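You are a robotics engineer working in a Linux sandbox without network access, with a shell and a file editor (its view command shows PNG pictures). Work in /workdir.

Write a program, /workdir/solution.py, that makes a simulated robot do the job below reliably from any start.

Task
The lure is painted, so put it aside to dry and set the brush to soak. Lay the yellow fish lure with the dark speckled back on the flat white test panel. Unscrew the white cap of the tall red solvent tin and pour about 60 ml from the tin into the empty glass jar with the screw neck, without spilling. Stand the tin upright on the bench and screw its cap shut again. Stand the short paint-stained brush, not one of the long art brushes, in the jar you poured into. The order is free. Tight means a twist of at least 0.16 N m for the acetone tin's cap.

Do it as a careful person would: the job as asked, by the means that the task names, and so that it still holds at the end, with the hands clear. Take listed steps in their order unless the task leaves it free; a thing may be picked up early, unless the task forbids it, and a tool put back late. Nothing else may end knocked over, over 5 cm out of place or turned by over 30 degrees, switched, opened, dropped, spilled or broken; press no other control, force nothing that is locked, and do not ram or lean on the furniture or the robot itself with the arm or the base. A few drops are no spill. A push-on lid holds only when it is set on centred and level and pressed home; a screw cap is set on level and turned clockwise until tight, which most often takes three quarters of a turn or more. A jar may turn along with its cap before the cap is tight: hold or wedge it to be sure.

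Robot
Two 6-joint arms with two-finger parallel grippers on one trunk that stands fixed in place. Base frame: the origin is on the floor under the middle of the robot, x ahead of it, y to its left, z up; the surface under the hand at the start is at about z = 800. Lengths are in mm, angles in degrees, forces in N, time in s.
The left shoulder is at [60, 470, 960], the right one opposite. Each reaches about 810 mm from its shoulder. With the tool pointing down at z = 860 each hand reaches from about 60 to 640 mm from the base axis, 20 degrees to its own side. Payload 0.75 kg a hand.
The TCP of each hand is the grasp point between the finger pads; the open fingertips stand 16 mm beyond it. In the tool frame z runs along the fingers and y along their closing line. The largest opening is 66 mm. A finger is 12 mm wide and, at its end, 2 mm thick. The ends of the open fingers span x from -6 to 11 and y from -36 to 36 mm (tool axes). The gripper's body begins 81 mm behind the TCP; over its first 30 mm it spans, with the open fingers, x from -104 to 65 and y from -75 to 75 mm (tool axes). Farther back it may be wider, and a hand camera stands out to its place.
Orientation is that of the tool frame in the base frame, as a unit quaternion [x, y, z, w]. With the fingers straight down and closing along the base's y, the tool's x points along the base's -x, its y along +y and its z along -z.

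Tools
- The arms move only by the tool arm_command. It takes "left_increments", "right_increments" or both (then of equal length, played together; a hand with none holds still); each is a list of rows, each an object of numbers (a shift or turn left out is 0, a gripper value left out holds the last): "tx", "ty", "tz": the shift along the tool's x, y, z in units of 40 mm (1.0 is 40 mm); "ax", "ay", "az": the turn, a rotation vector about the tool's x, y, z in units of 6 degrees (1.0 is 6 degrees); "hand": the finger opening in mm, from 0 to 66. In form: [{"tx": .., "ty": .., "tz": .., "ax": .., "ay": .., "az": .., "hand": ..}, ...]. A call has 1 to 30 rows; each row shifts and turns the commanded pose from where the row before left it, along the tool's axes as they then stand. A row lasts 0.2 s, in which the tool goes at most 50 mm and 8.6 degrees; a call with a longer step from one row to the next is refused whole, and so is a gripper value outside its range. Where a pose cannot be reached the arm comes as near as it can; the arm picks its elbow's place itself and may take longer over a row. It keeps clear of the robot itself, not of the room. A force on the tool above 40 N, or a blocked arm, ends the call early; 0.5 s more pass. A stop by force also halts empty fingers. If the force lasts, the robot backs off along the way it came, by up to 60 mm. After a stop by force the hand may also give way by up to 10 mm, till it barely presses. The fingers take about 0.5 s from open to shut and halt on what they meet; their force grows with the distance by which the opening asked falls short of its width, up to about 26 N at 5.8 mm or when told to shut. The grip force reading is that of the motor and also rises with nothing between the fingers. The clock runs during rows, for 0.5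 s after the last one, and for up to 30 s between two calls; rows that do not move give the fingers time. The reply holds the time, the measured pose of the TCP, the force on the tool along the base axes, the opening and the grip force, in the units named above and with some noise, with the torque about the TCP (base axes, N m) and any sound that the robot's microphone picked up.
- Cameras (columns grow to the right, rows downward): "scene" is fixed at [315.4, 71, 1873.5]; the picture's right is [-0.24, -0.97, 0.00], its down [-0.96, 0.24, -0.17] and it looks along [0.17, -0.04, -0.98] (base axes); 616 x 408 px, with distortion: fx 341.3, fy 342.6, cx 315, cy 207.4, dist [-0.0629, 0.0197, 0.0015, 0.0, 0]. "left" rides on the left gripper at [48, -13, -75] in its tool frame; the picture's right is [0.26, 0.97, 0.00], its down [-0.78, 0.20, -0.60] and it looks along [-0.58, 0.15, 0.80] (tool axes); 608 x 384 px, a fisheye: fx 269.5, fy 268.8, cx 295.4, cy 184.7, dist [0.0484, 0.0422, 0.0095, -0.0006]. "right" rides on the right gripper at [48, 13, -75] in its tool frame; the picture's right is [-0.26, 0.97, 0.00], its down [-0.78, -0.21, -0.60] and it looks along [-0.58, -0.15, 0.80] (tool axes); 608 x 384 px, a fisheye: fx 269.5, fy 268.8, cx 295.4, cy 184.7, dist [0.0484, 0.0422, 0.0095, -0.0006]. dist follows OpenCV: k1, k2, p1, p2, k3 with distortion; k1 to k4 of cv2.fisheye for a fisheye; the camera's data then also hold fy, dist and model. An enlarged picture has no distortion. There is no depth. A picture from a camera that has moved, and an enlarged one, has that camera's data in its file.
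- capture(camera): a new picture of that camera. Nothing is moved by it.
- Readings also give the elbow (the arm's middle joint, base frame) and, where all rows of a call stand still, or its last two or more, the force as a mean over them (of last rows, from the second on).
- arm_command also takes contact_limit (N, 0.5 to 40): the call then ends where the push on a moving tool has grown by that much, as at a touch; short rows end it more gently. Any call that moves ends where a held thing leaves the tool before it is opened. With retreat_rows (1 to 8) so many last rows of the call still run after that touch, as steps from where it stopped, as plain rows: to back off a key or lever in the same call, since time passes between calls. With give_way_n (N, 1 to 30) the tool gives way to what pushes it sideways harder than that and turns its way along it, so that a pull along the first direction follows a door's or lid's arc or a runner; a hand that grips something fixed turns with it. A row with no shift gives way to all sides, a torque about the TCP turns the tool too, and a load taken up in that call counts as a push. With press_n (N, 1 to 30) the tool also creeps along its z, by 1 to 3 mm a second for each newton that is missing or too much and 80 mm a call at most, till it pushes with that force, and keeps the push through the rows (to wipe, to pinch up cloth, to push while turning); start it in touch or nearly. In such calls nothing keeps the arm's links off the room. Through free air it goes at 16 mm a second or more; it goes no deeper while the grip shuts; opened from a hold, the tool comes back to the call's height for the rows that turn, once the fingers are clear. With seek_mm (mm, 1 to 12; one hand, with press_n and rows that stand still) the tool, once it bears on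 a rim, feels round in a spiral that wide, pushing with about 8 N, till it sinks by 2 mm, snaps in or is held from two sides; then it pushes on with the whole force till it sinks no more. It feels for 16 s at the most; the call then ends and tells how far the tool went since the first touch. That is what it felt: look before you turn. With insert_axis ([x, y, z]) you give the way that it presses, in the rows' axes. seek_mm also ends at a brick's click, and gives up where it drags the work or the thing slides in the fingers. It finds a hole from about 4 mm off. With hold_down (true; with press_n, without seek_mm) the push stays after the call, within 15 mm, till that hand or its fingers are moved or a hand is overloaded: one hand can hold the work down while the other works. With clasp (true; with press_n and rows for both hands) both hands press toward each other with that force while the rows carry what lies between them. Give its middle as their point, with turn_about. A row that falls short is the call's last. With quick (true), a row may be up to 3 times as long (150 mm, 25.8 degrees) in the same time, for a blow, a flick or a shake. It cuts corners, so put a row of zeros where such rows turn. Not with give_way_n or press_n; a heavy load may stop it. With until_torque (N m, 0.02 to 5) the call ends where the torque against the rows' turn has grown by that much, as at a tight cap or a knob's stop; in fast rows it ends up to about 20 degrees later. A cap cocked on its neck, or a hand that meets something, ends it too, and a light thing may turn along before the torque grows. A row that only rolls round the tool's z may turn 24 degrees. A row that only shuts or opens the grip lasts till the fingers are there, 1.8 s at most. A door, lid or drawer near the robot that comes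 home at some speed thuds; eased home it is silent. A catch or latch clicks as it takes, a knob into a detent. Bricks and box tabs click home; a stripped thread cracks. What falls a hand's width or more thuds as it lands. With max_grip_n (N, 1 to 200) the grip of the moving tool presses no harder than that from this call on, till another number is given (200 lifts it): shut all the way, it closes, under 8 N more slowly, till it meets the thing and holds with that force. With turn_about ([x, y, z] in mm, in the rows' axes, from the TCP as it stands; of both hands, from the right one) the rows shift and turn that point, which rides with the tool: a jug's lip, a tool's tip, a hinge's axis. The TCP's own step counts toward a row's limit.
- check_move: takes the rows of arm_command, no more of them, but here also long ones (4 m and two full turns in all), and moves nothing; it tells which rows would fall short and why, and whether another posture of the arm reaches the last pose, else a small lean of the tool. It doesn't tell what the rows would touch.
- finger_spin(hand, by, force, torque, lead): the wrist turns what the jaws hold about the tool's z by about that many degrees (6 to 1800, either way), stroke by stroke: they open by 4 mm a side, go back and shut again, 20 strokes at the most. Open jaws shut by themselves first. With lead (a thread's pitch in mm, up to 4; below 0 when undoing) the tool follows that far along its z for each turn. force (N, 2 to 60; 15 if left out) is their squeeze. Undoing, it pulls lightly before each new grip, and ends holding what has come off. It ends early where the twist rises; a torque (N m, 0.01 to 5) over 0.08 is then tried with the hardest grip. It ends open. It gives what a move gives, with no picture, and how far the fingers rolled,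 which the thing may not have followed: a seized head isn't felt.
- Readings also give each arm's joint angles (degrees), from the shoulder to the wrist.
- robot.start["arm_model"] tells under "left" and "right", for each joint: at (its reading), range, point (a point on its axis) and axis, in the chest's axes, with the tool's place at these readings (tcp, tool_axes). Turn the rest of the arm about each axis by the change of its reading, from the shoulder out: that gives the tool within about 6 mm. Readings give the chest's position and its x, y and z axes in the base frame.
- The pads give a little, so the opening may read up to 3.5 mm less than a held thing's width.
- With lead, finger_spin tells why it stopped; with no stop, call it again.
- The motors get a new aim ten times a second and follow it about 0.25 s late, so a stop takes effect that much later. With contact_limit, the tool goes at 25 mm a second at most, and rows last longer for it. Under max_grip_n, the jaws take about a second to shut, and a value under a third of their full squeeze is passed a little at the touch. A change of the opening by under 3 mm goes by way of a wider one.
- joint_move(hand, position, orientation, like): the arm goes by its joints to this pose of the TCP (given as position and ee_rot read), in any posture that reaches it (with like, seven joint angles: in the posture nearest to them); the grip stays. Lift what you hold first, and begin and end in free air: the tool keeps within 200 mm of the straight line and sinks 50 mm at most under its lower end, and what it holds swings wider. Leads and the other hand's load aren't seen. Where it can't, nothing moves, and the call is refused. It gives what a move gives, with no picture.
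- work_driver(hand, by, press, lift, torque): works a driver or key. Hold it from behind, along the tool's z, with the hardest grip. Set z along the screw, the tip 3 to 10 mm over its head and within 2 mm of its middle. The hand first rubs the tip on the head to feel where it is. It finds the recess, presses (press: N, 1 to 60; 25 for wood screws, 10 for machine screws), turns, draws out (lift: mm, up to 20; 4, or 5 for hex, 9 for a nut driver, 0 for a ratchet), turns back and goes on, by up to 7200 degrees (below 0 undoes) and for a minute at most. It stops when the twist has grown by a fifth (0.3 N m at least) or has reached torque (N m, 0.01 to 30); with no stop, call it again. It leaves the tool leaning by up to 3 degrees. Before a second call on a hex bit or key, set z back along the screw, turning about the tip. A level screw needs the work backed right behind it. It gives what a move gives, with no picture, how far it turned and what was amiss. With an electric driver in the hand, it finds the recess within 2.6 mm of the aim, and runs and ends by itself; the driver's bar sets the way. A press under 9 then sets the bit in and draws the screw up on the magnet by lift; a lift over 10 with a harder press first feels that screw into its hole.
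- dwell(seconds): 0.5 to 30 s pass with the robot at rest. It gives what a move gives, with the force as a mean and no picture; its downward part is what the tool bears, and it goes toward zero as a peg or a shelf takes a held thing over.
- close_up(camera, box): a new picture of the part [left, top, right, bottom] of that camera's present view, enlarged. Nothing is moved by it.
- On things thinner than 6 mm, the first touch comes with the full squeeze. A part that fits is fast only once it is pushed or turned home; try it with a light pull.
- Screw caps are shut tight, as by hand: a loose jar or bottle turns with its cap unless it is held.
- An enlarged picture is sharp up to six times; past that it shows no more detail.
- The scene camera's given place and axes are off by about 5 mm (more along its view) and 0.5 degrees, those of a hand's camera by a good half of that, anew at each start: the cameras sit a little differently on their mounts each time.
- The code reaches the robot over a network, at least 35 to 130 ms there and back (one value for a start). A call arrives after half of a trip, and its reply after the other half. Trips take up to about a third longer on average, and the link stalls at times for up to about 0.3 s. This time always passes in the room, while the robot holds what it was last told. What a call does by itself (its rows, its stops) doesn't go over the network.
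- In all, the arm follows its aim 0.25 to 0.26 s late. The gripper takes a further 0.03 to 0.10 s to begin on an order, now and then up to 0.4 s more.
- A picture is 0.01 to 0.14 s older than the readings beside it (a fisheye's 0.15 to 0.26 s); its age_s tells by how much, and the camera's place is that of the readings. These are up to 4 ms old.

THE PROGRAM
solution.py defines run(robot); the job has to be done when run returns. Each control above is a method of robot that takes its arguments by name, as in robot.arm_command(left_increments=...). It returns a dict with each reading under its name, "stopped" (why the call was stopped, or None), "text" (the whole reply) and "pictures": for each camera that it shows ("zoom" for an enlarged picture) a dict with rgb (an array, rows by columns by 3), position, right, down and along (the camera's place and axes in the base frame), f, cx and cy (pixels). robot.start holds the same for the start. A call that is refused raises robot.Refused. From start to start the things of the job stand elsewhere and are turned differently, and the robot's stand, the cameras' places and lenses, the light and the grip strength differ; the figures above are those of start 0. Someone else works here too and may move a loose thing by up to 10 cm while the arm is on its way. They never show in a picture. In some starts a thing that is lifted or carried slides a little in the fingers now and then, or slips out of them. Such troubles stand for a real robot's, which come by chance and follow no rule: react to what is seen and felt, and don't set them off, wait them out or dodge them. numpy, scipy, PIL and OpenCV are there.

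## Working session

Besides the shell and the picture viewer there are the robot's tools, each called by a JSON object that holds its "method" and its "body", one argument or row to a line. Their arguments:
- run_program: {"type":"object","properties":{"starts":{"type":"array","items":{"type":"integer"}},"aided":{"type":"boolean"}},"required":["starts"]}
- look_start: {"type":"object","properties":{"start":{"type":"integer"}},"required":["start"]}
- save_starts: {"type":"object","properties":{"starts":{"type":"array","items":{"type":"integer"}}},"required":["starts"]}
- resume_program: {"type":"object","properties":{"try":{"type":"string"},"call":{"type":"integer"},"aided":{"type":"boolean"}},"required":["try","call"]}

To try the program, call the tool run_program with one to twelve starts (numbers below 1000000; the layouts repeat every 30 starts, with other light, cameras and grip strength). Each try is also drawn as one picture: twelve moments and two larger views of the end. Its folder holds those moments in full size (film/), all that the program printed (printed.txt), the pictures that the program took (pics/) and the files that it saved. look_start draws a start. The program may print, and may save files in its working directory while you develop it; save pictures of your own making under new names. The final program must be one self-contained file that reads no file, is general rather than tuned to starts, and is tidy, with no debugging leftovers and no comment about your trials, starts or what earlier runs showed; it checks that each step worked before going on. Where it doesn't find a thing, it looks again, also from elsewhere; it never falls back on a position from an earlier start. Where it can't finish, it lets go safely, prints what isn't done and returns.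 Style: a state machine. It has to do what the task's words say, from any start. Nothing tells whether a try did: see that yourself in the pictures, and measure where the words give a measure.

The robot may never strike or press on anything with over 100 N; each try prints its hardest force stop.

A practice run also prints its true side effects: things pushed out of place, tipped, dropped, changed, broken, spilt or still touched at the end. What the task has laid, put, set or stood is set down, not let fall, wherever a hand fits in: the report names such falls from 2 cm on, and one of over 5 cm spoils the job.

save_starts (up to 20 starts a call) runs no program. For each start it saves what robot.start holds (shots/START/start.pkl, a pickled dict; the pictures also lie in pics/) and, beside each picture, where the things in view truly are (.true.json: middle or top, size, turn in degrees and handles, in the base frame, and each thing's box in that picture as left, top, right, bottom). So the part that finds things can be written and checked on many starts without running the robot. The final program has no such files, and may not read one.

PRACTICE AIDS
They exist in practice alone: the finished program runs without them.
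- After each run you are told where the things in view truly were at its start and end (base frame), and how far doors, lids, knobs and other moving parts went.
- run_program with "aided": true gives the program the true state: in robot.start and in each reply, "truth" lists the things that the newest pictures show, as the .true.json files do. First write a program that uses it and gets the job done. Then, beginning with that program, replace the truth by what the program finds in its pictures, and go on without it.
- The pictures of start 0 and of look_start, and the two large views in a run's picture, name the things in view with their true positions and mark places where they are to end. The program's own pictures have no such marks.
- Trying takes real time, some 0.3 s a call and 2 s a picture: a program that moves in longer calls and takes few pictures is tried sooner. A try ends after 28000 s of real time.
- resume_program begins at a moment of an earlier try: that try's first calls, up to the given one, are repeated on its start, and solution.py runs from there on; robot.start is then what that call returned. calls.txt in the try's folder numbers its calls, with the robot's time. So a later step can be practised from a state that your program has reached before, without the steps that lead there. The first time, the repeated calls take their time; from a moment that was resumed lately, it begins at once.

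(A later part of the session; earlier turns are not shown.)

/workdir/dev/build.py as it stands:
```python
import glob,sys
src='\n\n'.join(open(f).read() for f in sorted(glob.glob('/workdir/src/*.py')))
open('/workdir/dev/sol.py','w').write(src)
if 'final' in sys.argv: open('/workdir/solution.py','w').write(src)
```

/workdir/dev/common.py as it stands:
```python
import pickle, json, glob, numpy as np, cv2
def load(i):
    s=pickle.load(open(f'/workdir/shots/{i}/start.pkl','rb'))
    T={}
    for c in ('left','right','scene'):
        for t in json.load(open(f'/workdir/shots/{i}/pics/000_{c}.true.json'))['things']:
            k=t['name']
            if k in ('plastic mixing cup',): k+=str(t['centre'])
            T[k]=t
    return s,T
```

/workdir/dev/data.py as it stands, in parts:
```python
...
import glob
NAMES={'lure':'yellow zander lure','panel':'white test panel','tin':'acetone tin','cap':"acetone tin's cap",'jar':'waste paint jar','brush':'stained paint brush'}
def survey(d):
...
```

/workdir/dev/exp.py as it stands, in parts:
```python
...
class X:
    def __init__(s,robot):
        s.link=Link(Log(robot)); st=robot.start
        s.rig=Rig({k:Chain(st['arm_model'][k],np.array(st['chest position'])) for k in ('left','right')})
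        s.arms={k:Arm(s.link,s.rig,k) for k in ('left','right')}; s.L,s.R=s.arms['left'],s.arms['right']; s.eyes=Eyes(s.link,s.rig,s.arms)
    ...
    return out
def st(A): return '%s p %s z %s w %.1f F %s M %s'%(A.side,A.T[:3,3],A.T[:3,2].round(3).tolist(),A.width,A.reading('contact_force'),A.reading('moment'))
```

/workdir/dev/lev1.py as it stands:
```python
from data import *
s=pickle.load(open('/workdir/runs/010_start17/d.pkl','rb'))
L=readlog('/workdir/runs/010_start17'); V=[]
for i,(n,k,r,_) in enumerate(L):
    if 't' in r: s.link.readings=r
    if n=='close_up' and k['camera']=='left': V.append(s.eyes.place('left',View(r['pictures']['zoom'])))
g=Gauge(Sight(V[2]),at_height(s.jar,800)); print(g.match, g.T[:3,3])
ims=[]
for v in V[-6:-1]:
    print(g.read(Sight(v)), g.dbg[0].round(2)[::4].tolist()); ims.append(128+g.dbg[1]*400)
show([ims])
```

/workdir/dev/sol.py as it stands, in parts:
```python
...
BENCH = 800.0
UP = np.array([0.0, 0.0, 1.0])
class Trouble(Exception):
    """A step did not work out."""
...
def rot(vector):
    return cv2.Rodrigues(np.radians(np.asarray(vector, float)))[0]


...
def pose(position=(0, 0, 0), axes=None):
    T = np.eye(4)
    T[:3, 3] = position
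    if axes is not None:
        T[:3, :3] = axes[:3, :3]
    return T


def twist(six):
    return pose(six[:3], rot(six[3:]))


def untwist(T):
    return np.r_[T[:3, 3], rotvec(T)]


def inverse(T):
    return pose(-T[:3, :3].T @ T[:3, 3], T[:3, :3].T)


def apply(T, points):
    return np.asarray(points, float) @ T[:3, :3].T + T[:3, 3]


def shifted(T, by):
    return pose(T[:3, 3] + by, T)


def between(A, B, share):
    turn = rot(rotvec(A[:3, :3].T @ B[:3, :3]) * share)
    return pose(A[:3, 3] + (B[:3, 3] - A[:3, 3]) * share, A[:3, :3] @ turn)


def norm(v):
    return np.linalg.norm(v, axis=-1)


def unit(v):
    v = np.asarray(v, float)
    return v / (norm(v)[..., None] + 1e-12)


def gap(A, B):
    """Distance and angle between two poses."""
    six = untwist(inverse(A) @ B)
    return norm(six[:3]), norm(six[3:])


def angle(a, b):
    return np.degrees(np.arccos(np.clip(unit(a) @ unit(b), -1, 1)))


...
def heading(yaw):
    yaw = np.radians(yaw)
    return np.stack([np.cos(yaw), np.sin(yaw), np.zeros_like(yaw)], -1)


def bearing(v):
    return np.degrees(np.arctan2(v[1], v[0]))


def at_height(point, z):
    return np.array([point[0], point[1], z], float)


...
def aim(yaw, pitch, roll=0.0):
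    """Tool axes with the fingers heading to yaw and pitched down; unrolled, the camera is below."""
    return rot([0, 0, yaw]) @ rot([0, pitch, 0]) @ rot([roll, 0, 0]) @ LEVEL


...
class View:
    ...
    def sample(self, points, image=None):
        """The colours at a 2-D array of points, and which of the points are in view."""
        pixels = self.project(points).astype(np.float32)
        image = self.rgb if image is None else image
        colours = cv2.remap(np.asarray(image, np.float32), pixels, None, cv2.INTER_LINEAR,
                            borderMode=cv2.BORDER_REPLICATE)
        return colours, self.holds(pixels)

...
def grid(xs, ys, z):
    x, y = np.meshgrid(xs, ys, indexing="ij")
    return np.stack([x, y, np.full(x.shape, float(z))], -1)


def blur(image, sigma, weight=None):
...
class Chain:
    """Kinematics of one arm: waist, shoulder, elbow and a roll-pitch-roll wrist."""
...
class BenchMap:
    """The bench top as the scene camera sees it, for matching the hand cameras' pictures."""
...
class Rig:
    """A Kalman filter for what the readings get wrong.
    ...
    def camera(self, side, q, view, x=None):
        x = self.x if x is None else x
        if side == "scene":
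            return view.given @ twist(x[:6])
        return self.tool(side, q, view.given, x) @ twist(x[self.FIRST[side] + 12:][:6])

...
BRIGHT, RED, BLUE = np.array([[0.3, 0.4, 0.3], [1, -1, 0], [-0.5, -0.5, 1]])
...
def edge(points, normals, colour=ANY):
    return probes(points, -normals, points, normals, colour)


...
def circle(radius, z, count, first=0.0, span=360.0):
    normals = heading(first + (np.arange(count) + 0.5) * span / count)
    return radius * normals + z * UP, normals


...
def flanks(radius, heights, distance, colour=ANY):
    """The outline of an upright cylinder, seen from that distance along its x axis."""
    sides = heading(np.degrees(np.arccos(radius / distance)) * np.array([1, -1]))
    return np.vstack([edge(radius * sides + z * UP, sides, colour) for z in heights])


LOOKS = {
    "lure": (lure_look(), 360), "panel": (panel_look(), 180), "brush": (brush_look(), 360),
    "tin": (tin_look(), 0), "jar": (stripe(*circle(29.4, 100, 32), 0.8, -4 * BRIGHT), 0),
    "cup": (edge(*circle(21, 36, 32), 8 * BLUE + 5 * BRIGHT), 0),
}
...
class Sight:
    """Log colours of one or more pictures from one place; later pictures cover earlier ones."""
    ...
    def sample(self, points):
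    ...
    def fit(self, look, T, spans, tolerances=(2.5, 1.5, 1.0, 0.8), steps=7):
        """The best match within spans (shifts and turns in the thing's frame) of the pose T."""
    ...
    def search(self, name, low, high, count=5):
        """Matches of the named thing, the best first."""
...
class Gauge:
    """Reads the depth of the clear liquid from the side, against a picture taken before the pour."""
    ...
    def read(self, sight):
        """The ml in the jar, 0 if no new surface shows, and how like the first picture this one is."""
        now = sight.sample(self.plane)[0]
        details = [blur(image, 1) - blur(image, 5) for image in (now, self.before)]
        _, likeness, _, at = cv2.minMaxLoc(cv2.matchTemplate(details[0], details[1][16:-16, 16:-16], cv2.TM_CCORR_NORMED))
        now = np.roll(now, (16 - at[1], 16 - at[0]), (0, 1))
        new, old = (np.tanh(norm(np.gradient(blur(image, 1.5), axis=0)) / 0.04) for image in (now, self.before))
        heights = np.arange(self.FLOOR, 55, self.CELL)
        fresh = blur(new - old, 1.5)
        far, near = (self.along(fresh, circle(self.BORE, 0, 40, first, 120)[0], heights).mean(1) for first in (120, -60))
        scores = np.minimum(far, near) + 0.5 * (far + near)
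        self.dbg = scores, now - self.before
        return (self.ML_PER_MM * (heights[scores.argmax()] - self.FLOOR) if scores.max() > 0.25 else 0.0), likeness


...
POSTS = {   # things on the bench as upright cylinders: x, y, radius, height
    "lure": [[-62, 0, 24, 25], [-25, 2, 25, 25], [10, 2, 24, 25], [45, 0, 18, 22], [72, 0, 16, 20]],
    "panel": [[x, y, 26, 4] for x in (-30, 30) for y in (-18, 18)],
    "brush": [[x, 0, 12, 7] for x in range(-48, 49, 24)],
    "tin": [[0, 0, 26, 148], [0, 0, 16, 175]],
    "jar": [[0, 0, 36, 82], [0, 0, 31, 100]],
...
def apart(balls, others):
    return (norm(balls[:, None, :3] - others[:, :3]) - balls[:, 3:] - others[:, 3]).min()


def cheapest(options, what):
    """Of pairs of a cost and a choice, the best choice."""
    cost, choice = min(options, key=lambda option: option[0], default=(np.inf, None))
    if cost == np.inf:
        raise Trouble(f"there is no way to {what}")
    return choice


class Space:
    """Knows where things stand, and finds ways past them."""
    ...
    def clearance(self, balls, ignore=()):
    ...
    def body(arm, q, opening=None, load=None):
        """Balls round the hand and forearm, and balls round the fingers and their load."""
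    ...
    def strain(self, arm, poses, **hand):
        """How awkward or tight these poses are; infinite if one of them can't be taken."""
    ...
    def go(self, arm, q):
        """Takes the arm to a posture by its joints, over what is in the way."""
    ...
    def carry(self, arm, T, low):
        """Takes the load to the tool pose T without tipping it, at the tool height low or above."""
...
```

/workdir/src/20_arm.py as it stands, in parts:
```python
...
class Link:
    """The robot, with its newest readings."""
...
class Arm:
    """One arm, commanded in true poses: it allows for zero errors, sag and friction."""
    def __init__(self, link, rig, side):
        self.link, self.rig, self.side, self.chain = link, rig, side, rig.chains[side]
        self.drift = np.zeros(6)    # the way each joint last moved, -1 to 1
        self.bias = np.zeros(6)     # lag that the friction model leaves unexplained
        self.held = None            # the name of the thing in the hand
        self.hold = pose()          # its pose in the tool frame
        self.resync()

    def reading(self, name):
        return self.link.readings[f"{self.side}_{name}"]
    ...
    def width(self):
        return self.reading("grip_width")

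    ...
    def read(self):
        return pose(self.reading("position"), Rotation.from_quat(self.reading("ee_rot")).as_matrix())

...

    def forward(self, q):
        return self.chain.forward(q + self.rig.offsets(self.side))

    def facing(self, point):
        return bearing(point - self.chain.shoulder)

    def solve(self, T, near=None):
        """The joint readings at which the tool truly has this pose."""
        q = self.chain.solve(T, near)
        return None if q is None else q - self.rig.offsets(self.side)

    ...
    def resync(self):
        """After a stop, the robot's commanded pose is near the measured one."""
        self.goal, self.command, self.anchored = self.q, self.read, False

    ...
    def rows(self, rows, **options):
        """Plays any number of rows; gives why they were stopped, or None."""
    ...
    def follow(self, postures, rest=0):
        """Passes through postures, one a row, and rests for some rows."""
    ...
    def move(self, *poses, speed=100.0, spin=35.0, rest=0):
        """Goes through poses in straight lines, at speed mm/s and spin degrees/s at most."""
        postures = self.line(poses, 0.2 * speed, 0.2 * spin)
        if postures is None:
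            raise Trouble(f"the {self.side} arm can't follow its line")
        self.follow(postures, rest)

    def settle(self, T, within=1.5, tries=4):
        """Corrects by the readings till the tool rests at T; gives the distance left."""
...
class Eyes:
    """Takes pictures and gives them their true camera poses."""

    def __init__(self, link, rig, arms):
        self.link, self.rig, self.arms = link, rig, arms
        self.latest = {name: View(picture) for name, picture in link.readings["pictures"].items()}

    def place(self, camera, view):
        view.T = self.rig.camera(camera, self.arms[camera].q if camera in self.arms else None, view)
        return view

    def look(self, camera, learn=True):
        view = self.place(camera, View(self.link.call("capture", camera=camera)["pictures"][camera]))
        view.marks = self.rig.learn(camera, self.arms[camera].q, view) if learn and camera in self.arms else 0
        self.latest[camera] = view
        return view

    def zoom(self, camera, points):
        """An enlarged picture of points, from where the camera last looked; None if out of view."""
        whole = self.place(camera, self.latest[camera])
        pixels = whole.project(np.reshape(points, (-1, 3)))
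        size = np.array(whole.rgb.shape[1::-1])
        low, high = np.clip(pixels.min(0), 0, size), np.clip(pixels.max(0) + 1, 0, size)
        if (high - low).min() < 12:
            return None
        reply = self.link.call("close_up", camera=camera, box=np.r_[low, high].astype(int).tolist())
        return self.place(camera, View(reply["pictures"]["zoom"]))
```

View /workdir/view/m.png

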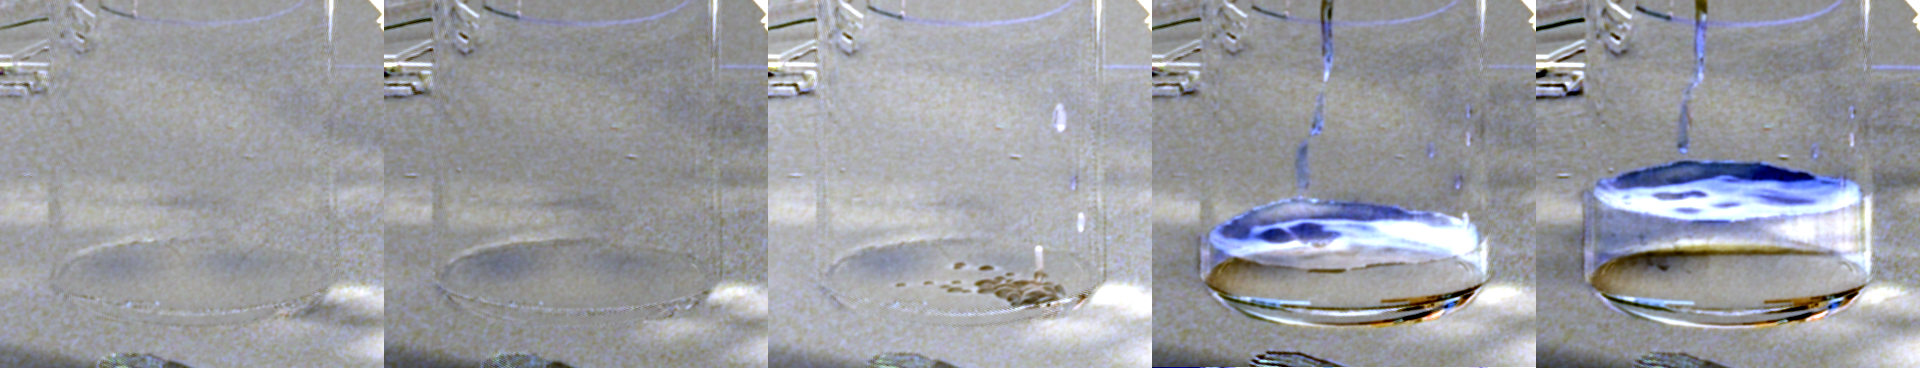

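```bash
cd /workdir && python3 - <<'E'
f='src/16_gauge.py'; s=open(f).read()
a=s.index('        new, old = ')
s=s[:a]+'''        greyer = np.tanh(blur((now - self.before) @ np.float32(BLUE), 2) / 0.2)
        rise = np.roll(blur(greyer, 3), 7, 0) - np.roll(blur(greyer, 3), -7, 0)
        heights = np.arange(self.FLOOR, 55, 0.1)
        far, near = (self.along(rise, circle(self.BORE, 0, 40, first, 130)[0], heights).mean(1) for first in (115, -65))
        scores = near - 2 * far
        self.dbg = scores, now - self.before
        return (self.ML_PER_MM * (heights[scores.argmax()] - self.FLOOR) if scores.max() > 0.7 else 0.0), likeness
'''
open(f,'w').write(s)
E
cat > src/40_job.py <<'E'
# ---------------------------------------------------------------- the job

SEARCHED = (190, -540), (800, 580)      # the part of the bench that the hands can reach
EXTENT = {"lure": 90, "panel": 65, "brush": 60, "tin": 45, "jar": 40}
TOP = {"lure": 10, "panel": 4, "brush": 3, "tin": 175, "jar": 100}
FOUND = 0.55                            # least score of a thing that counts as seen
WOUND = 166.0                           # how far the wrist rolls either way
THREAD = 3.7                            # pitch of the cap's thread
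PORTION = 60.0                          # ml to pour


def square(centre, half, *heights):
    return np.array([[centre[0] + x, centre[1] + y, z] for x in (-half, half) for y in (-half, half) for z in heights])


def flat(point, yaw, z=BENCH):
    return pose(at_height(point, z), rot([0, 0, yaw]))


def backed(T, by):
    """The tool pose drawn back level, away from where the fingers point."""
    return shifted(T, -by * unit(at_height(T[:3, 2], 0)))


def pouring(jar, yaw, tilt):
    """The tin's pose, tipped to the right of the heading yaw, with its lip just over the jar's middle."""
    s, c = np.sin(np.radians(tilt)), np.cos(np.radians(tilt))
    height = 110 + 26 * c + 13 * s + max(0, 36 - 26 * s + 13 * c) * c / s
    axes = rot([0, 0, yaw]) @ rot([tilt, 0, 0])
    return pose(jar + 2 * heading(yaw - 90) + height * UP - axes @ [0, -12, 172], axes)


class Bench:
    """What every step needs: the arms, the cameras and the places of the things."""

    def __init__(self, robot):
        self.link = Link(robot)
        chest = np.array(robot.start["chest position"])
        self.rig = Rig({side: Chain(robot.start["arm_model"][side], chest) for side in ("left", "right")})
        arms = {side: Arm(self.link, self.rig, side) for side in ("left", "right")}
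        self.left, self.right = arms["left"], arms["right"]
        self.eyes, self.space = Eyes(self.link, self.rig, arms), Space(arms)
        self.things = self.space.things
        self.overview = None

    def park(self, arm):
        """Takes the arm out of the scene camera's view."""
        q = arm.solve(pose([230, -560 * arm.chain.sign, 1110], aim(0, 90)))
        q[5] = np.clip(arm.q[5], -WOUND, WOUND)
        if abs(arm.q - q).max() > 8:
            self.space.go(arm, q)

    def withdraw(self, arm):
        """Parks an arm whose hand should be empty, going up first."""
        arm.held = None
        if arm.T[2, 3] < BENCH + 60:
            arm.grip(min(66, arm.width + 16))
            arm.move(shifted(arm.T, 70 * UP))
        self.park(arm)

    def survey(self):
        """Enlarged pictures of the whole work area from the scene camera."""
        views = [self.eyes.look("scene")]
        for y in (-400, -130, 140, 410):
            views.append(self.eyes.zoom("scene", square([640, y], 140, BENCH)))
            views.append(self.eyes.zoom("scene", square([360, y], 145, BENCH, BENCH + 140 * (abs(y) < 200))))
        return [view for view in views if view]

    def take_stock(self, views):
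        self.overview = Sight(*(self.eyes.place("scene", view) for view in views))
        held = self.left.held, self.right.held
        for name in EXTENT:
            matches = [] if name in held else self.overview.search(name, *SEARCHED)
            if matches and matches[0].whole > FOUND:
                self.things[name] = matches[0].T
        for index, match in enumerate(self.overview.search("cup", *SEARCHED, count=6)):
            if match.whole > FOUND:
                self.things[f"cup {index}"] = match.T

    def sights(self, name):
        """Ever wider looks for a thing: where it was, all over the bench, then with the hand cameras."""
        if name in self.things:
            centre = self.things[name][:2, 3]
            for reach in (25, 120):
                view = self.eyes.zoom("scene", square(centre, EXTENT[name] + reach, BENCH + TOP[name]))
                if view:
                    yield Sight(view), centre - reach, centre + reach
        yield Sight(*self.survey()), *SEARCHED
        for arm in (self.left, self.right):
            if arm.held != "tin":
                for x, y in ((380, 250), (400, 50)):
                    point = [x, -y * arm.chain.sign, 1070]
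                    self.space.go(arm, arm.solve(pose(point, aim(arm.facing(point), 85))))
                    yield Sight(self.eyes.look(arm.side)), *SEARCHED
                self.park(arm)

    def locate(self, name):
        for sight, low, high in self.sights(name):
            matches = sight.search(name, low, high, count=4)
            if matches and matches[0].whole > FOUND:
                self.things[name] = matches[0].T
                return matches[0].T
        raise Trouble(f"the {name} is nowhere to be seen")

    def confirm(self, name, view, whole=-1.0, part=0.7):
        """Checks in a picture that the thing is still in its place, and refines its pose."""
        look, turn = LOOKS[name]
        spans = [12, 12, 0, 0, 0, 6 * bool(turn)]
        match = view and Sight(view).fit(look, self.things[name], spans, steps=13)
        if not match or match.whole < whole or match.part < part:
            raise Trouble(f"the {name} is not where it was")
        self.things[name] = match.T
        return match.T

    def clasp(self, arm, name, T, least, most):
        """Shuts the hand on the thing at the pose T and checks the width."""
        if not least < arm.grip(0) < most:
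            raise Trouble(f"the {arm.side} hand has not got the {name}")
        arm.held, arm.hold, arm.firm = name, inverse(arm.T) @ T, least
        self.things.pop(name, None)

    def release(self, arm, opening):
        name, T = arm.held, arm.T @ arm.hold
        arm.grip(opening)
        arm.held = None
        if name in POSTS:
            self.things[name] = flat(T[:3, 3], bearing(T[:3, 0]))

    def calibrate(self):
        for arm in (self.left, self.right):
            self.park(arm)
        views = self.survey()
        self.rig.map = BenchMap(views)
        self.take_stock(views)
        for arm in (self.left, self.right):
            matched = 0
            for y, z, yaw, pitch, roll in [(250, 1050, 0, 85, 0), (100, 1070, -35, 50, -100), (100, 1070, 35, 50, 100),
                                           (100, 1070, 0, 60, 160), (50, 1090, 0, 25, 90)]:
                point = [400, -y * arm.chain.sign, z]
                self.space.go(arm, arm.solve(pose(point, aim(arm.facing(point) + yaw, pitch, roll))))
                matched += self.eyes.look(arm.side).marks > 0
            self.park(arm)
            if matched < 3:
                raise Trouble(f"the {arm.side} camera's pictures do not match the bench")
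        self.take_stock(views)
        return "pick_lure"


class LureSteps(Bench):
    """The left hand lays the lure on the panel."""

    def lure_places(self, hold):
        """Tool poses that lay the lure's centre of mass on the panel's middle, with their costs."""
        panel = self.things["panel"]
        for turn in range(0, 360, 12):
            T = panel @ twist([0, 0, 4, 0, 0, turn]) @ pose([8, 0, 0]) @ inverse(hold)
            cost = self.space.strain(self.left, [shifted(T, 70 * UP), T], ignore=("lure", "panel"),
                                     opening=60, load=("lure", hold))
            yield cost + 8 * np.sin(np.radians(turn)) ** 2, T

    def lure_grips(self, lure):
        for pitch in (90, 78, 66, 54, 44):
            for yaw, roll in ((0, 0), (180, 0), (0, 180), (180, 180))[:2 if pitch == 90 else 4]:
                axes = aim(yaw, pitch, roll)
                grip = pose([-13, 2, 9] - 10 * axes[:, 2], axes)
                T = lure @ grip
                cost = self.space.strain(self.left, [shifted(T, 100 * UP), T], ignore=("lure", "panel"), opening=64)
                if cost < np.inf:
                    placing = min(option[0] for option in self.lure_places(inverse(grip)))
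                    yield cost + placing + (90 - pitch) / 4, grip

    def pick_lure(self):
        arm = self.left
        self.withdraw(arm)
        lure = self.locate("lure")
        if "panel" in self.things and norm(apply(inverse(self.things["panel"]) @ lure, [-8, 0, 0])) < 22:
            self.confirm("panel", self.eyes.zoom("scene", square(lure[:3, 3], 90, BENCH)), part=0.85)
            self.done.add("lure")
            return "take_tin"
        self.locate("panel")
        grip = cheapest(self.lure_grips(lure), "pick up the lure")
        arm.grip(64)
        self.space.go(arm, arm.solve(shifted(lure @ grip, 100 * UP)))
        lure = self.confirm("lure", self.eyes.look("left"), whole=0.15)
        arm.move(shifted(lure @ grip, 25 * UP))
        arm.settle(shifted(lure @ grip, 25 * UP), 2.5)
        arm.move(lure @ grip, speed=50)
        self.clasp(arm, "lure", lure, 30, 46)
        arm.move(shifted(arm.T, 70 * UP), speed=70)
        return "lay_lure"

    def lay_lure(self):
        arm = self.left
        if not arm.holding():
            return "pick_lure"
        T = cheapest(self.lure_places(arm.hold), "lay down the lure")
        on_panel = inverse(self.things["panel"]) @ T
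        self.space.go(arm, arm.solve(shifted(T, 70 * UP)))
        try:
            T = self.confirm("panel", self.eyes.look("left"), part=0.6) @ on_panel
        except Trouble:
            self.park(arm)
            self.locate("panel")
            raise
        arm.move(shifted(T, 15 * UP), speed=70)
        arm.settle(shifted(T, 15 * UP), 3)
        arm.move(shifted(T, -1.5 * UP), speed=30)
        self.release(arm, 58)
        arm.move(shifted(T, 70 * UP), speed=70)
        return "pick_lure"


class TinSteps(Bench):
    """The right hand holds and pours the tin; the left hand works the cap and watches the level."""

    def over_cap(self, top, wrist):
        """The left arm's posture straight over a point, with its wrist rolled that far."""
        q = self.left.solve(pose(top, aim(self.left.facing(top), 90)))
        if q is None:
            raise Trouble("the left hand can't reach the cap")
        return np.r_[q[:5], wrist]

    def cap_strain(self, foot):
        axes = aim(self.left.facing(foot), 90)
        return self.space.strain(self.left, [pose(foot + z * UP, axes) for z in (235, 174)], ignore=("tin",))

    def tin_grips(self, foot, pitch, height):
        """Tool poses that hold the tin standing at foot, with their costs."""
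        for turn in range(-60, 61, 10):
            T = pose(foot + height * UP, aim(self.right.facing(foot) + turn, pitch))
            poses = [backed(T, 85), backed(T, 40), T]
            yield self.space.strain(self.right, poses, ignore=("tin",), opening=66) + turn ** 2 / 100, T

    def cluttered(self, foot):
        """The share of the surroundings of a point that did not look like the bare bench."""
        bench = np.median(self.overview.sample(grid(np.arange(330, 480, 10), np.arange(-400, 400, 20), BENCH))[0], (0, 1))
        offsets = np.linspace(-40, 40, 9)
        colours = self.overview.sample(grid(foot[0] + offsets, foot[1] + offsets, BENCH))[0] - bench
        return np.mean((abs(colours @ BLUE) > 0.2) | (abs(colours @ RED) > 0.12) | (colours @ BRIGHT < -0.7))

    def work_spots(self):
        """Tool poses that stand the held tin where both hands can work on it, with their costs."""
        arm = self.right
        here = (arm.T @ arm.hold)[:3, 3]
        spots = [(foot, 200 * self.cluttered(foot))
                 for foot in grid(np.arange(300, 441, 20), np.arange(0, 241, 20), BENCH).reshape(-1, 3)]
        for foot, cost in spots + [(foot, 0) for foot in self.stands]:
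            cost += self.cap_strain(foot) + norm(foot - here) / 50
            if cost < np.inf:
                T = flat(foot, arm.facing(foot)) @ inverse(arm.hold)
                level = pose(foot + 85 * UP, aim(arm.facing(foot), 8))
                cost += self.space.strain(arm, [T], opening=66)
                cost += self.space.strain(arm, [backed(level, 85), backed(level, 40), level], opening=66, load=(None, None))
                yield cost, T

    def stand_tin(self):
        """Carries the tin to a work spot and presses it lightly onto the bench."""
        arm = self.right
        T = cheapest(self.work_spots(), "stand the tin")
        self.space.carry(arm, shifted(T, 18 * UP), T[2, 3] + 22)
        arm.settle(shifted(T, 18 * UP), 2)
        arm.move(shifted(T, -7 * UP), speed=25)
        self.stands = [(T @ arm.hold)[:3, 3]]

    def leave_tin(self):
        arm = self.right
        if arm.held == "tin":
            arm.move(arm.T, speed=25)
            self.release(arm, 66)
        if "tin" in self.things and norm((self.things["tin"] - arm.T)[:2, 3]) < 70 and arm.T[2, 3] < BENCH + 180:
            arm.grip(66)
            arm.move(backed(arm.T, 80), speed=60)
        self.withdraw(arm)

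    def tin_from_side(self, tin, spans):
        """Matches the tin's outline and label in a picture of the right camera."""
        view = self.eyes.look("right")
        eye = apply(inverse(tin), view.eye)
        label, outward = circle(26, 128, 14, -55, 110)
        look = np.vstack([flanks(26, range(84, 126, 6), norm(eye[:2]), 3 * RED), flanks(26, range(30, 70, 8), norm(eye[:2])),
                          edge(label, UP, 3 * RED)])
        look[:, :4] = look[:, :4] @ rot([0, 0, bearing(eye)]).T
        return Sight(view).fit(look, tin, spans, steps=13)

    def take_tin(self):
        arm = self.right
        self.withdraw(self.left)
        self.leave_tin()
        self.locate("jar")
        foot = self.locate("tin")[:3, 3]
        options = [(cost, (T, True)) for cost, T in self.tin_grips(foot, 8, 85)]
        options += [(cost + 45, (T, False)) for cost, T in self.tin_grips(foot, 45, 122)]
        T, level = cheapest(options, "take hold of the tin")
        tin = flat(foot, bearing(T[:3, 2]))
        grip = inverse(tin) @ T
        arm.grip(66)
        self.space.go(arm, arm.solve(backed(T, 85)))
        match = self.tin_from_side(tin, [12, 15, 0, 0, 0, 0])
        if match.whole < 0.2:
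            raise Trouble("the tin is not where it was")
        tin = tin @ pose(untwist(inverse(tin) @ match.T)[:3] * [0.5, 1, 0])
        arm.move(backed(tin @ grip, 50), speed=70)
        arm.settle(backed(tin @ grip, 50), 2)
        arm.move(tin @ grip, speed=50)
        arm.settle(tin @ grip, 1.5)
        self.clasp(arm, "tin", tin, 45, 55)
        arm.hold[1, 3] = 0.0
        self.stands = [foot]
        if level and self.cap_strain(foot) < 6:
            arm.move(shifted(arm.T, -6 * UP), speed=25)
        else:
            self.stand_tin()
        return "uncap" if level else "take_tin"

    def cap_top(self, near):
        """Where the left camera sees the middle of the cap's top."""
        view = self.eyes.look("left")
        match = Sight(view).fit(edge(*circle(15.1, 0, 60)), pose(near), [9, 9, 7, 0, 0, 0], (1.5, 1.0, 0.6, 0.4), 13)
        if match.part < 0.5:
            raise Trouble("the cap is not where it should be")
        return match.T[:3, 3]

    def grip_cap(self, wrist):
        """Takes a fresh, centred grip on the cap, with the wrist rolled that far."""
        arm = self.left
        top = apply(self.right.T @ self.right.hold, [0, 0, 177])
        arm.held = None
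        arm.grip(50)
        if norm(arm.T[:3, 3] - top) < 20:
            arm.roll(arm.chain.sign * (wrist - arm.q[5]), 22)
            arm.follow([], rest=1)
        else:
            self.space.go(arm, self.over_cap(top + 45 * UP, wrist))
            top = self.cap_top(top)
            arm.move(arm.forward(self.over_cap(top + 3 * UP, wrist)), speed=50, rest=1)
        top = self.cap_top(top)
        arm.settle(arm.forward(self.over_cap(top - UP, wrist)), 1.0)
        self.clasp(arm, "cap", flat(top, bearing(arm.T[:3, 0]), top[2]), 26, 33)
        return top[2]

    def uncap(self):
        arm = self.left
        for stroke in range(5):
            height = self.grip_cap(-WOUND)
            self.shut_height = self.shut_height or height
            arm.move(shifted(arm.T, 0.5 * UP))
            if arm.roll(-2 * WOUND, 8.4, THREAD):
                continue
            if stroke > 0:
                arm.move(shifted(arm.T, 12 * UP), speed=25)
                if apply(inverse(self.right.T @ self.right.hold) @ arm.T @ arm.hold, [0, 0, 0])[2] > 187:
                    arm.move(shifted(arm.T, 40 * UP), speed=50)
                    return "pour"
                arm.move(arm.T)
        raise Trouble("the cap does not come off")

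    def pour_ways(self, jar):
        arm = self.right
        for turn in range(-60, 61, 6):
            yaw = arm.facing(jar) + turn
            beside = flat(jar + 100 * heading(yaw + 90), yaw, BENCH + 30)
            tins = [beside, between(beside, pouring(jar, yaw, 45), 0.5)] + [pouring(jar, yaw, t) for t in (45, 70, 100)]
            poses = [T @ inverse(arm.hold) for T in tins]
            yield self.space.strain(arm, poses, ignore=("jar",)) + turn ** 2 / 150, (yaw, poses)

    def lookouts(self, jar, sweep):
        """Poses of the left hand whose camera sees the jar's floor from low down, with their costs."""
        arm = self.left
        bodies = [np.vstack(self.space.body(self.right, self.right.solve(T))) for T in sweep]
        for distance in (240, 300, 360, 420):
            for side in range(54, 150, 8):
                axes = aim(side + 180, 24)
                eye = jar + distance * heading(side) + max(92, 0.27 * distance) * UP
                T = pose(eye - axes @ [48, -13, -75], axes)
                cost = self.space.strain(arm, [T])
                if cost < np.inf and apart(np.vstack(self.space.body(arm, arm.solve(T))), np.vstack(bodies)) > 25:
                    rays = np.vstack([np.column_stack([np.linspace(jar + 30 * heading(side + s), eye, 16), np.zeros(16)])
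                                      for s in (-90, 0, 90)])
                    view = min(self.space.clearance(rays, ("jar", "brush", "panel")), apart(rays, np.vstack(bodies[2:])))
                    yield cost + 4 * max(0, 8 - view) + abs(distance - 300) / 30, T

    def pour(self):
        arm = self.right
        self.park(self.left)
        jar = self.locate("jar")[:3, 3]
        yaw, sweep = cheapest(self.pour_ways(jar), "pour into the jar")
        lookout = cheapest(self.lookouts(jar, sweep), "watch the jar")
        self.space.carry(arm, sweep[0], sweep[0][2, 3])
        self.space.go(self.left, self.left.solve(lookout))
        try:
            jar = self.confirm("jar", self.eyes.zoom("scene", square(jar, 60, BENCH + 100)))[:3, 3]
            self.tip(jar, yaw)
        finally:
            if angle((arm.T @ arm.hold)[:3, 2], UP) > 20:
                arm.move(*(pouring(jar, yaw, tilt) @ inverse(arm.hold) for tilt in (45,)), sweep[0], spin=25)
            self.park(self.left)
            self.stand_tin()
        self.done.add("pour")
        return "seat_cap"

    def tip(self, jar, yaw):
        """Tips the tin step by step, till the jar holds the portion."""
        arm = self.right

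        def tool(tilt):
            return pouring(jar, yaw, tilt) @ inverse(arm.hold)

        def glance():
            return Sight(self.eyes.zoom("left", square(jar, 42, BENCH - 12, BENCH + 66)))

        tilt = 45.0
        arm.move(tool(tilt), spin=20, rest=1)
        self.eyes.look("right")
        arm.settle(tool(tilt), 2)
        self.eyes.look("left")
        gauge = Gauge(glance(), jar)
        last = 0.0
        for _ in range(40):
            if self.poured < 5:
                step = 8.0 if tilt < 60 else 4.0
            else:
                step = np.clip((PORTION - self.poured - 0.5 * (self.poured - last)) / 13, 0, 3)
            tilt += step
            arm.move(tool(tilt), spin=5, rest=5)
            last, (self.poured, likeness) = self.poured, gauge.read(glance())
            if self.poured > PORTION - 3 or tilt > 100:
                break
        arm.move(tool(tilt - 10), tool(tilt - 20), spin=15, rest=6)
        gauge.read(glance())

    def seat_cap(self):
        """Sets the held cap onto the neck, down to the start of the thread."""
        arm = self.left
        tin = self.right.T @ self.right.hold
        aside = arm.forward(self.over_cap(apply(tin, [0, 0, 222]), WOUND)) @ pose([-18, 0, 0])
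        self.space.go(arm, arm.solve(aside))
        sight = Sight(self.eyes.look("left"))
        fine = (1.5, 1.0, 0.6, 0.4)
        cap = sight.fit(np.vstack([edge(*circle(15.1, 0, 48)), edge(*circle(15.5, -19, 16, -60, 100))]),
                        arm.T @ arm.hold, [5, 2, 6, 0, 10, 0], fine)
        neck = sight.fit(np.vstack([edge(*circle(11.5, 172, 36), -2 * BRIGHT), edge(*circle(26, 146, 36))]),
                         flat(tin[:3, 3], 0, tin[2, 3]), [10, 10, 5, 0, 0, 0], fine, 13)
        mouth = apply(inverse(arm.T) @ cap.T, [0, 0, -19])
        T = arm.forward(self.over_cap(apply(neck.T, [0, 0, 177]), WOUND)) @ pose(-mouth)
        arm.move(shifted(T, 8 * UP), T, speed=40)
        arm.settle(T, 0.8)
        arm.rows([{"tx": 0.0}] * 10, press_n=8, seek_mm=4)
        arm.resync()
        if apply(arm.T, mouth)[2] > neck.T[2, 3] + 167:
            arm.move(shifted(arm.T, 30 * UP), speed=40)
            raise Trouble("the cap has not found the neck")
        return "tighten"

    def tighten(self):
        """Turns the cap till a fresh grip meets the twist again at once."""
        arm, met = self.left, False
        for stroke in range(7):
            if stroke or not arm.holding():
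                height = self.grip_cap(arm.q[5] if met and arm.q[5] > -100 else WOUND)
                arm.move(shifted(arm.T, -2 * UP))
            before = arm.q[5]
            stopped = arm.roll(40 if met else before + WOUND, 2 if met else 6, THREAD, until_torque=0.3)
            if met and stopped and "torque" in stopped and before - arm.q[5] < 25:
                break
            met = bool(stopped) and "torque" in stopped
        else:
            raise Trouble("the cap does not come tight")
        self.release(arm, 50)
        arm.move(shifted(arm.T, 50 * UP), speed=60)
        self.park(arm)
        self.leave_tin()
        self.done.add("cap")
        return "pick_brush"


class BrushSteps(Bench):
    """The right hand stands the brush in the jar, bristles down."""

    def brush_places(self, hold):
        arm, jar = self.right, self.things["jar"][:3, 3]
        crook = angle(hold[:3, 0], [0, 0, 1])
        pitch = max(90 - crook, min(20, 106 - crook))
        for turn in range(-75, 76, 15):
            axes = aim(arm.facing(jar) + turn, pitch, 0 if hold[0, 0] > 0 else 180)
            middle, along = axes @ apply(hold, [0, 0, 3]), axes @ hold[:3, 0]
            T = pose(jar + (8 - 58.5 * along[2]) * UP - middle, axes)
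            cost = self.space.strain(arm, [shifted(T, 115 * UP), T], ignore=("jar", "brush"), opening=20, load=("brush", hold))
            yield cost + max(0, 30 - pitch) + turn ** 2 / 500, T

    def brush_grips(self, brush):
        for pitch in (48, 56, 64, 72, 80, 90, 100):
            for roll in (0, 180):
                axes = aim(0, pitch, roll)
                grip = pose([-42, 0, 3] - 13.5 * axes[:, 2] - 2 * axes[:, 0], axes)
                T = brush @ grip
                cost = self.space.strain(self.right, [shifted(T, 70 * UP), T], ignore=("brush",), opening=30)
                if cost < np.inf:
                    yield cost + min(option[0] for option in self.brush_places(inverse(grip))), grip

    def pick_brush(self):
        arm = self.right
        self.withdraw(arm)
        self.locate("jar")
        brush = self.locate("brush")
        grip = cheapest(self.brush_grips(brush), "pick up the brush")
        arm.grip(30)
        self.space.go(arm, arm.solve(shifted(brush @ grip, 70 * UP)))
        brush = self.confirm("brush", self.eyes.look("right"), part=0.5)
        T = brush @ grip
        arm.move(shifted(T, 14 * UP), speed=70)
        arm.settle(shifted(T, 14 * UP), 1.5)
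        arm.move(shifted(T, -4 * UP), speed=25)
        self.clasp(arm, "brush", brush, 0.8, 9)
        arm.move(shifted(arm.T, 70 * UP), speed=60)
        return "soak_brush"

    def soak_brush(self):
        arm = self.right
        if not arm.holding():
            return "pick_brush"
        T = cheapest(self.brush_places(arm.hold), "bring the brush to the jar")
        self.space.go(arm, arm.solve(shifted(T, 115 * UP)))
        self.eyes.look("right")
        self.eyes.zoom("scene", square(self.things["jar"][:3, 3], 60, BENCH + 100))
        arm.settle(shifted(T, 115 * UP), 3)
        arm.move(T, speed=50)
        arm.grip(18)
        arm.held = None
        arm.move(shifted(backed(T, 25), 20 * UP), shifted(backed(T, 30), 80 * UP), speed=50)
        self.park(arm)
        self.eyes.zoom("scene", square(self.things["jar"][:3, 3], 60, BENCH, BENCH + 100))
        self.done.add("brush")
        return "finish"


class Job(LureSteps, TinSteps, BrushSteps):
    """The state machine. A state gives the next one; if it fails, it is tried again."""

    def __init__(self, robot):
        super().__init__(robot)
        self.done, self.stands, self.poured, self.shut_height = set(), [], 0.0, None

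    def work(self, state="calibrate"):
        failures = 0
        while state != "finish" and failures < 4:
            try:
                state = self.step(state)
            except Trouble as trouble:
                print(state, trouble)
                failures += 1

    def step(self, state):
        return getattr(self, state)()


def run(robot):
    Job(robot).work()
E
python3 - <<'E'
f='/workdir/src/20_arm.py'; s=open(f).read()
s=s.replace('''        self.resync()

    def reading''','''        self.firm = 0.0             # the least opening at which it can still be there
        self.resync()

    def reading''')
s=s.replace('''    def forward(self, q):
''','''    def holding(self):
        return bool(self.held) and self.width > self.firm

    def forward(self, q):
''')
open(f,'w').write(s)
E
cat > dev/harness.py <<'E'
"""Runs dev/sol.py with logging: out.txt (trace), log.pkl (calls), sNNN_state.pkl (job snapshots), views.pkl"""
import sys; sys.path.insert(0,'/workdir/dev')
import sol, pickle, time, traceback, inspect
from sol import *
np.set_printoptions(precision=1,suppress=True,linewidth=220)
NAMES={'lure':'yellow zander lure','panel':'white test panel','tin':'acetone tin','cap':"acetone tin's cap",'jar':'waste paint jar','brush':'stained paint brush'}
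MID={'lure':10,'panel':2,'tin':86,'cap':-9.5,'jar':50,'brush':3}
G=dict(job=None,n=0,truth={},live=False)
def say(*a):
    if G['live']:
        with open('out.txt','a') as f: print(*a,file=f)
def caller(k=2): return '/'.join(f.function for f in inspect.stack(0)[k:k+5][::-1] if f.function not in('call','rows','step','work','run','wrap','go_','<genexpr>'))
class Log:
    def __init__(s,robot): s.r=robot; s.start=robot.start; s.Refused=robot.Refused; s.f=open('log.pkl','wb'); s.see(robot.start)
    def see(s,r):
        out=''
        for t in r.get('truth',[]):
            for k,v in NAMES.items():
                if t['name']==v:
                    new=[*t['centre'],t['yaw'],t['tilt']]
                    if new!=G['truth'].get(k):
                        out+=' %s%s'%(k,[int(x) for x in new])
                        for A in (G['job'].left,G['job'].right) if G['job'] else ():
                            if A.held==k: out+='e%s'%(np.array(t['centre'])-apply(A.T@A.hold,[0,0,MID[k]])).round().astype(int).tolist()
                    G['truth'][k]=new
        return out.replace(', ',',')
    def __getattr__(s,n):
        def call(**k):
            try: r=getattr(s.r,n)(**k)
            except s.Refused as e: say('REFUSED',n,caller(),e); raise
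            G['n']+=1; J=G['job']
            pickle.dump((n,k,{a:b for a,b in r.items() if a!='pictures'},G['n']),s.f); s.f.flush()
            if 't' in r:
                J.link.readings=r; A=J.left if 'left_increments' in k or k.get('hand')=='left' else J.right
                say('  %d %.0f %s %s p%s e%.1f q%s w%.1f F%.0f M%.2f/%.2f%s %s'%(G['n'],r['t'],caller(),A.side[0],A.T[:3,3],gap(A.T,A.forward(A.goal))[0],A.q.round().astype(int),A.width,norm(A.reading('contact_force')),J.left.reading('moment')[2],J.right.reading('moment')[2],s.see(r),{a:b for a,b in r.items() if 'sound' in a or 'heard' in a or (a=='stopped' and b)} or ''))
            else:
                m=s.see(r)
                if m: say('  %d'%G['n'],n,m)
            return r
        return call
def hook(cls,name,after):
    f=getattr(cls,name)
    def wrap(self,*a,**k):
        r=f(self,*a,**k); after(self,r,*a,**k); return r
    setattr(cls,name,wrap)
def keep(self,v,camera,*a,**k):
    if v is None or not G['live']: return
    J=G['job']; who=caller(3)
    if hasattr(v,'marks') and camera!='scene': say('  %d look'%G['n'],who,camera,'marks',v.marks)
    with open('views.pkl','ab') as f: pickle.dump(dict(n=G['n'],who=who,camera=camera,view=v,truth=dict(G['truth']),things=dict(J.things),t=J.link.readings['t'],arms={A.side:dict(T=A.T,hold=A.hold.copy(),held=A.held,q=A.q,w=A.width) for A in (J.left,J.right)}),f)
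def fitted(self,m,look,T,*a,**k):
    who=caller(3)
    if G['live'] and 'search' not in who: say('    fit',who,'%.2f %.2f'%m[1:],m.T[:3,3],'d',untwist(inverse(T)@m.T))
def searched(self,ms,name,*a,**k):
    if ms: say('    search',name,['%.2f'%m.whole for m in ms[:4]],ms[0].T[:2,3],'%.0f'%bearing(ms[0].T[:3,0]),'err',ms[0].T[:2,3]-G['truth'][name][:2] if name in G['truth'] else '')
def gauged(self,r,*a,**k):
    if G['live']: R=G['job'].right; say('    GAUGE',np.round(r,2).tolist(),'tilt %.1f'%angle((R.T@R.hold)[:3,2],UP))
hook(Eyes,'look',keep); hook(Eyes,'zoom',keep); hook(Sight,'fit',fitted); hook(Sight,'search',searched); hook(Gauge,'read',gauged)
_step=Job.step
class Stop(BaseException): pass
def step(self,state):
    rb=self.link.robot; self.link.robot=None
    if G.get('snap',True) and state!='calibrate':
        big=self.overview,self.rig.map
        if G.get('big') is not self.overview: pickle.dump(big,open('big.pkl','wb')); G['big']=self.overview
        self.overview=self.rig.map=None; pickle.dump((self,G['truth']),open('s%03d_%s.pkl'%(G['n'],state),'wb')); self.overview,self.rig.map=big
    self.link.robot=rb
    say('STATE',state,'call',G['n'],'t',self.link.readings['t'],'cpu %.0f'%time.process_time())
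    if state==G.get('until'): raise Stop
    try: return _step(self,state)
    except Trouble as e: say('TROUBLE',state,e); raise
Job.step=step
def play(robot,snapshot=None,until=None,state=None):
    G['live']=True; G['until']=until; log=Log(robot)
    try:
        if snapshot:
            d,f=snapshot.split('/'); job,G['truth']=pickle.load(open('/workdir/runs/%s.pkl'%snapshot,'rb')); job.overview,job.rig.map=pickle.load(open('/workdir/runs/%s/big.pkl'%d,'rb'))
            job.link.robot=log; G['n']=int(f[1:4]); G['job']=job
            if 't' in robot.start: job.link.readings=robot.start
            job.work(state or f[5:])
        else:
            G['job']=Job(log); G['job'].work()
        say('END',G['job'].done,'call',G['n'])
    except Stop: pass
    except Exception: say('CRASH',traceback.format_exc()); print('CRASH')
E
python3 dev/build.py; sed -i 's/, g.dbg\[0\].round(2)\[::4\].tolist()/, g.dbg[0].max()/' dev/lev1.py; (cd dev; python3 lev1.py | tail -5)
cat > dev/plan0.py <<'E'
"""Offline check of the planners on the true layouts."""
from harness import *
import common
class Fake:
    Refused=KeyError
def make(i):
    s,T=common.load(i); r=Fake(); r.start=s; J=Job(r)
    for k,v in NAMES.items():
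        if k!='cap':
            if v not in T: T.update(common.load(i+30)[1]) if i<10 else None
            if v not in T: return None
            J.things[k]=flat(T[v]['centre'],T[v]['yaw'])
    b=np.array(T['painting bench top']['top'])-[695,250,0]
    for j,c in enumerate(((535,15),(580,70),(600,-10))): J.things['cup %d'%j]=flat(b[:2]+c,0)
    J.cluttered=lambda foot:0.5*(foot[0]<b[0]+290)
    return J
def best(o): return min(o,key=lambda x:x[0],default=(np.inf,None))
def check(J):
    out=''
    c,g=best(J.lure_grips(J.things['lure'])); out+=' lure %.0f'%c
    if c<np.inf:
        out+=' p%.0f'%(90-angle(g[:3,2],-UP)); J.things['lure']=best(J.lure_places(inverse(g)))[1]@inverse(g)
    foot=J.things['tin'][:3,3]; c,T=best(J.tin_grips(foot,8,85)); c2,_=best(J.tin_grips(foot,45,122)); out+=' | tin %.0f steep %.0f cap %.0f'%(c,c2,J.cap_strain(foot))
    R=J.right; R.held='tin'; R.hold=inverse(pose([0,0,85],aim(0,8))); J.things.pop('tin'); J.stands=[foot]
    c,T=best(J.work_spots()); out+=' spot %.0f %s'%(c,T[:2,3] if T is not None else ''); spot=T
    jar=J.things['jar'][:3,3]; c,w=best(J.pour_ways(jar)); out+=' | pour %.0f'%c
    if c<np.inf:
        out+=' d%.0f'%(w[0]-R.facing(jar)); c,T=best(J.lookouts(jar,w[1])); out+=' watch %.0f %s'%(c,T[:3,3].round() if c<np.inf else '')
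    R.held=None; J.things['tin']=spot@R.hold
    c,g=best(J.brush_grips(J.things['brush'])); out+=' | brush %.0f'%c
    if c<np.inf: out+=' p%.0f %+.0f'%(angle(g[:3,2],[1,0,0]),np.sign(g[0,0]))
    return out
if __name__=='__main__':
    for i in range(30):
        J=make(i); t0=time.time()
        if J: print(i,check(J),'%.0fs'%(time.time()-t0))
E
cd dev; python3 plan0.py
```

```text
(0.0, 0.9585389494895935) 0.10401621
(0.0, 0.9418986439704895) 0.1005892
(0.0, 0.8993545174598694) 0.15047568
(np.float64(39.83987161704998), 0.7123522758483887) 1.4892417
(np.float64(76.15409087860881), 0.6423159241676331) 1.4909668
0  lure 0 p90 | tin 3 steep 5 cap inf spot 8 [300.  80.] | pour 0 d0 watch 2 [316. -85. 911.] | brush 4 p48 -1 1s
1  lure 10 p54 | tin 9 steep 4 cap inf spot 7 [300.  80.] | pour 0 d0 watch 0 [462.  67. 905.] | brush 1 p56 +1 1s
2  lure 4 p78 | tin 4 steep 4 cap inf spot 7 [300.  80.] | pour 0 d6 watch 0 [442. -10. 905.] | brush 1 p56 +1 2s
3  lure 9 p66 | tin 12 steep 4 cap inf spot 8 [300. 180.] | pour 0 d0 watch 0 [446.  89. 905.] | brush 1 p56 -1 2s
4  lure 3 p78 | tin 1 steep 4 cap inf spot 8 [300.  80.] | pour 0 d0 watch 0 [480. -17. 905.] | brush 29 p90 -1 2s
5  lure 9 p54 | tin 0 steep 4 cap inf spot 8 [300.  80.] | pour 0 d0 watch 2 [321. -86. 911.] | brush 14 p80 -1 1s
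6  lure 3 p78 | tin 0 steep inf cap 0 spot 8 [340. 100.] | pour 0 d0 watch 0 [475.  -3. 905.] | brush 2 p48 -1 1s
7  lure 1 p90 | tin 0 steep 4 cap inf spot 7 [300.  80.] | pour 0 d0 watch 0 [495. -11. 905.] | brush 1 p56 -1 1s
8  lure 10 p54 | tin 0 steep 4 cap inf spot 8 [300.  80.] | pour 0 d0 watch 0 [504.  75. 905.] | brush 2 p56 -1 1s
9  lure 8 p66 | tin 0 steep 5 cap inf spot 9 [300.  80.] | pour 0 d0 watch 0 [464. -61. 905.] | brush 8 p64 -1 1s
10  lure 0 p90 | tin 3 steep 5 cap inf spot 7 [300.  80.] | pour 0 d-6 watch 1 [451. -84. 905.] | brush 11 p80 -1 2s
11  lure 0 p90 | tin 0 steep inf cap inf spot 7 [340. 100.] | pour 0 d0 watch 0 [510.  31. 905.] | brush 10 p48 -1 2s
12  lure 0 p90 | tin 0 steep 5 cap inf spot 8 [300.  80.] | pour 0 d0 watch 0 [482.   8. 905.] | brush 2 p56 -1 1s
13  lure 0 p90 | tin 1 steep 5 cap inf spot 8 [300.  80.] | pour 0 d0 watch 2 [ 284. -156.  911.] | brush 11 p80 -1 1s
14  lure 0 p90 | tin 0 steep 4 cap 0 spot 7 [251. 127.] | pour 1 d12 watch 0 [461.  48. 905.] | brush 11 p72 +1 1s
15  lure 3 p78 | tin 0 steep 4 cap inf spot 7 [300.  80.] | pour 13 d0 watch 0 [407. -74. 905.] | brush 1 p56 +1 1s
16  lure 6 p78 | tin 1 steep 4 cap inf spot 7 [300.  80.] | pour 0 d0 watch 2 [304. -93. 911.] | brush 7 p48 -1 1s
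17  lure 11 p54 | tin 0 steep 2 cap 0 spot 7 [340. 100.] | pour 0 d6 watch 0 [488.  72. 905.] | brush 18 p90 +1 1s
18  lure 11 p66 | tin 0 steep inf cap 0 spot 7 [300.  80.] | pour 0 d0 watch 0 [500.  31. 905.] | brush 2 p56 -1 1s
19  lure 0 p90 | tin 7 steep 4 cap inf spot 8 [300.  80.] | pour 8 d-30 watch 2 [224. -70. 911.] | brush 2 p56 -1 1s
20  lure 10 p78 | tin 0 steep 4 cap inf spot 8 [300.  80.] | pour 0 d0 watch 0 [497.  38. 905.] | brush 2 p56 -1 1s
21  lure 7 p66 | tin 4 steep 4 cap inf spot 7 [300.  80.] | pour 0 d0 watch 0 [439. -24. 905.] | brush 1 p56 +1 1s
22  lure 0 p90 | tin 1 steep inf cap inf spot 7 [300.  80.] | pour 0 d0 watch 0 [504. 104. 905.] | brush 7 p48 -1 1s
23  lure 0 p90 | tin 0 steep 4 cap inf spot 7 [300.  80.] | pour 0 d0 watch 0 [425. -78. 905.] | brush 0 p56 +1 1s
24  lure 7 p66 | tin 0 steep 3 cap inf spot 8 [300.  80.] | pour 0 d0 watch 0 [465. -23. 905.] | brush 1 p56 +1 1s
25  lure 4 p78 | tin 0 steep 4 cap inf spot 7 [300.  80.] | pour 3 d-18 watch 2 [229. -87. 911.] | brush 12 p80 +1 1s
26  lure 0 p90 | tin 0 steep 4 cap inf spot 8 [340. 100.] | pour 0 d0 watch 0 [516.  50. 905.] | brush 2 p56 +1 1s
27  lure 6 p66 | tin 0 steep 4 cap inf spot 8 [300.  80.] | pour 0 d0 watch 2 [ 268. -109.  911.] | brush 1 p56 -1 1s
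28  lure 1 p90 | tin 3 steep 4 cap inf spot 8 [300.  80.] | pour 0 d0 watch 2 [337. -76. 911.] | brush 2 p56 -1 2s
29  lure 12 p54 | tin 3 steep 4 cap inf spot 8 [300.  80.] | pour 0 d0 watch 0 [517.   8. 905.] | brush 11 p72 +1 1s
```

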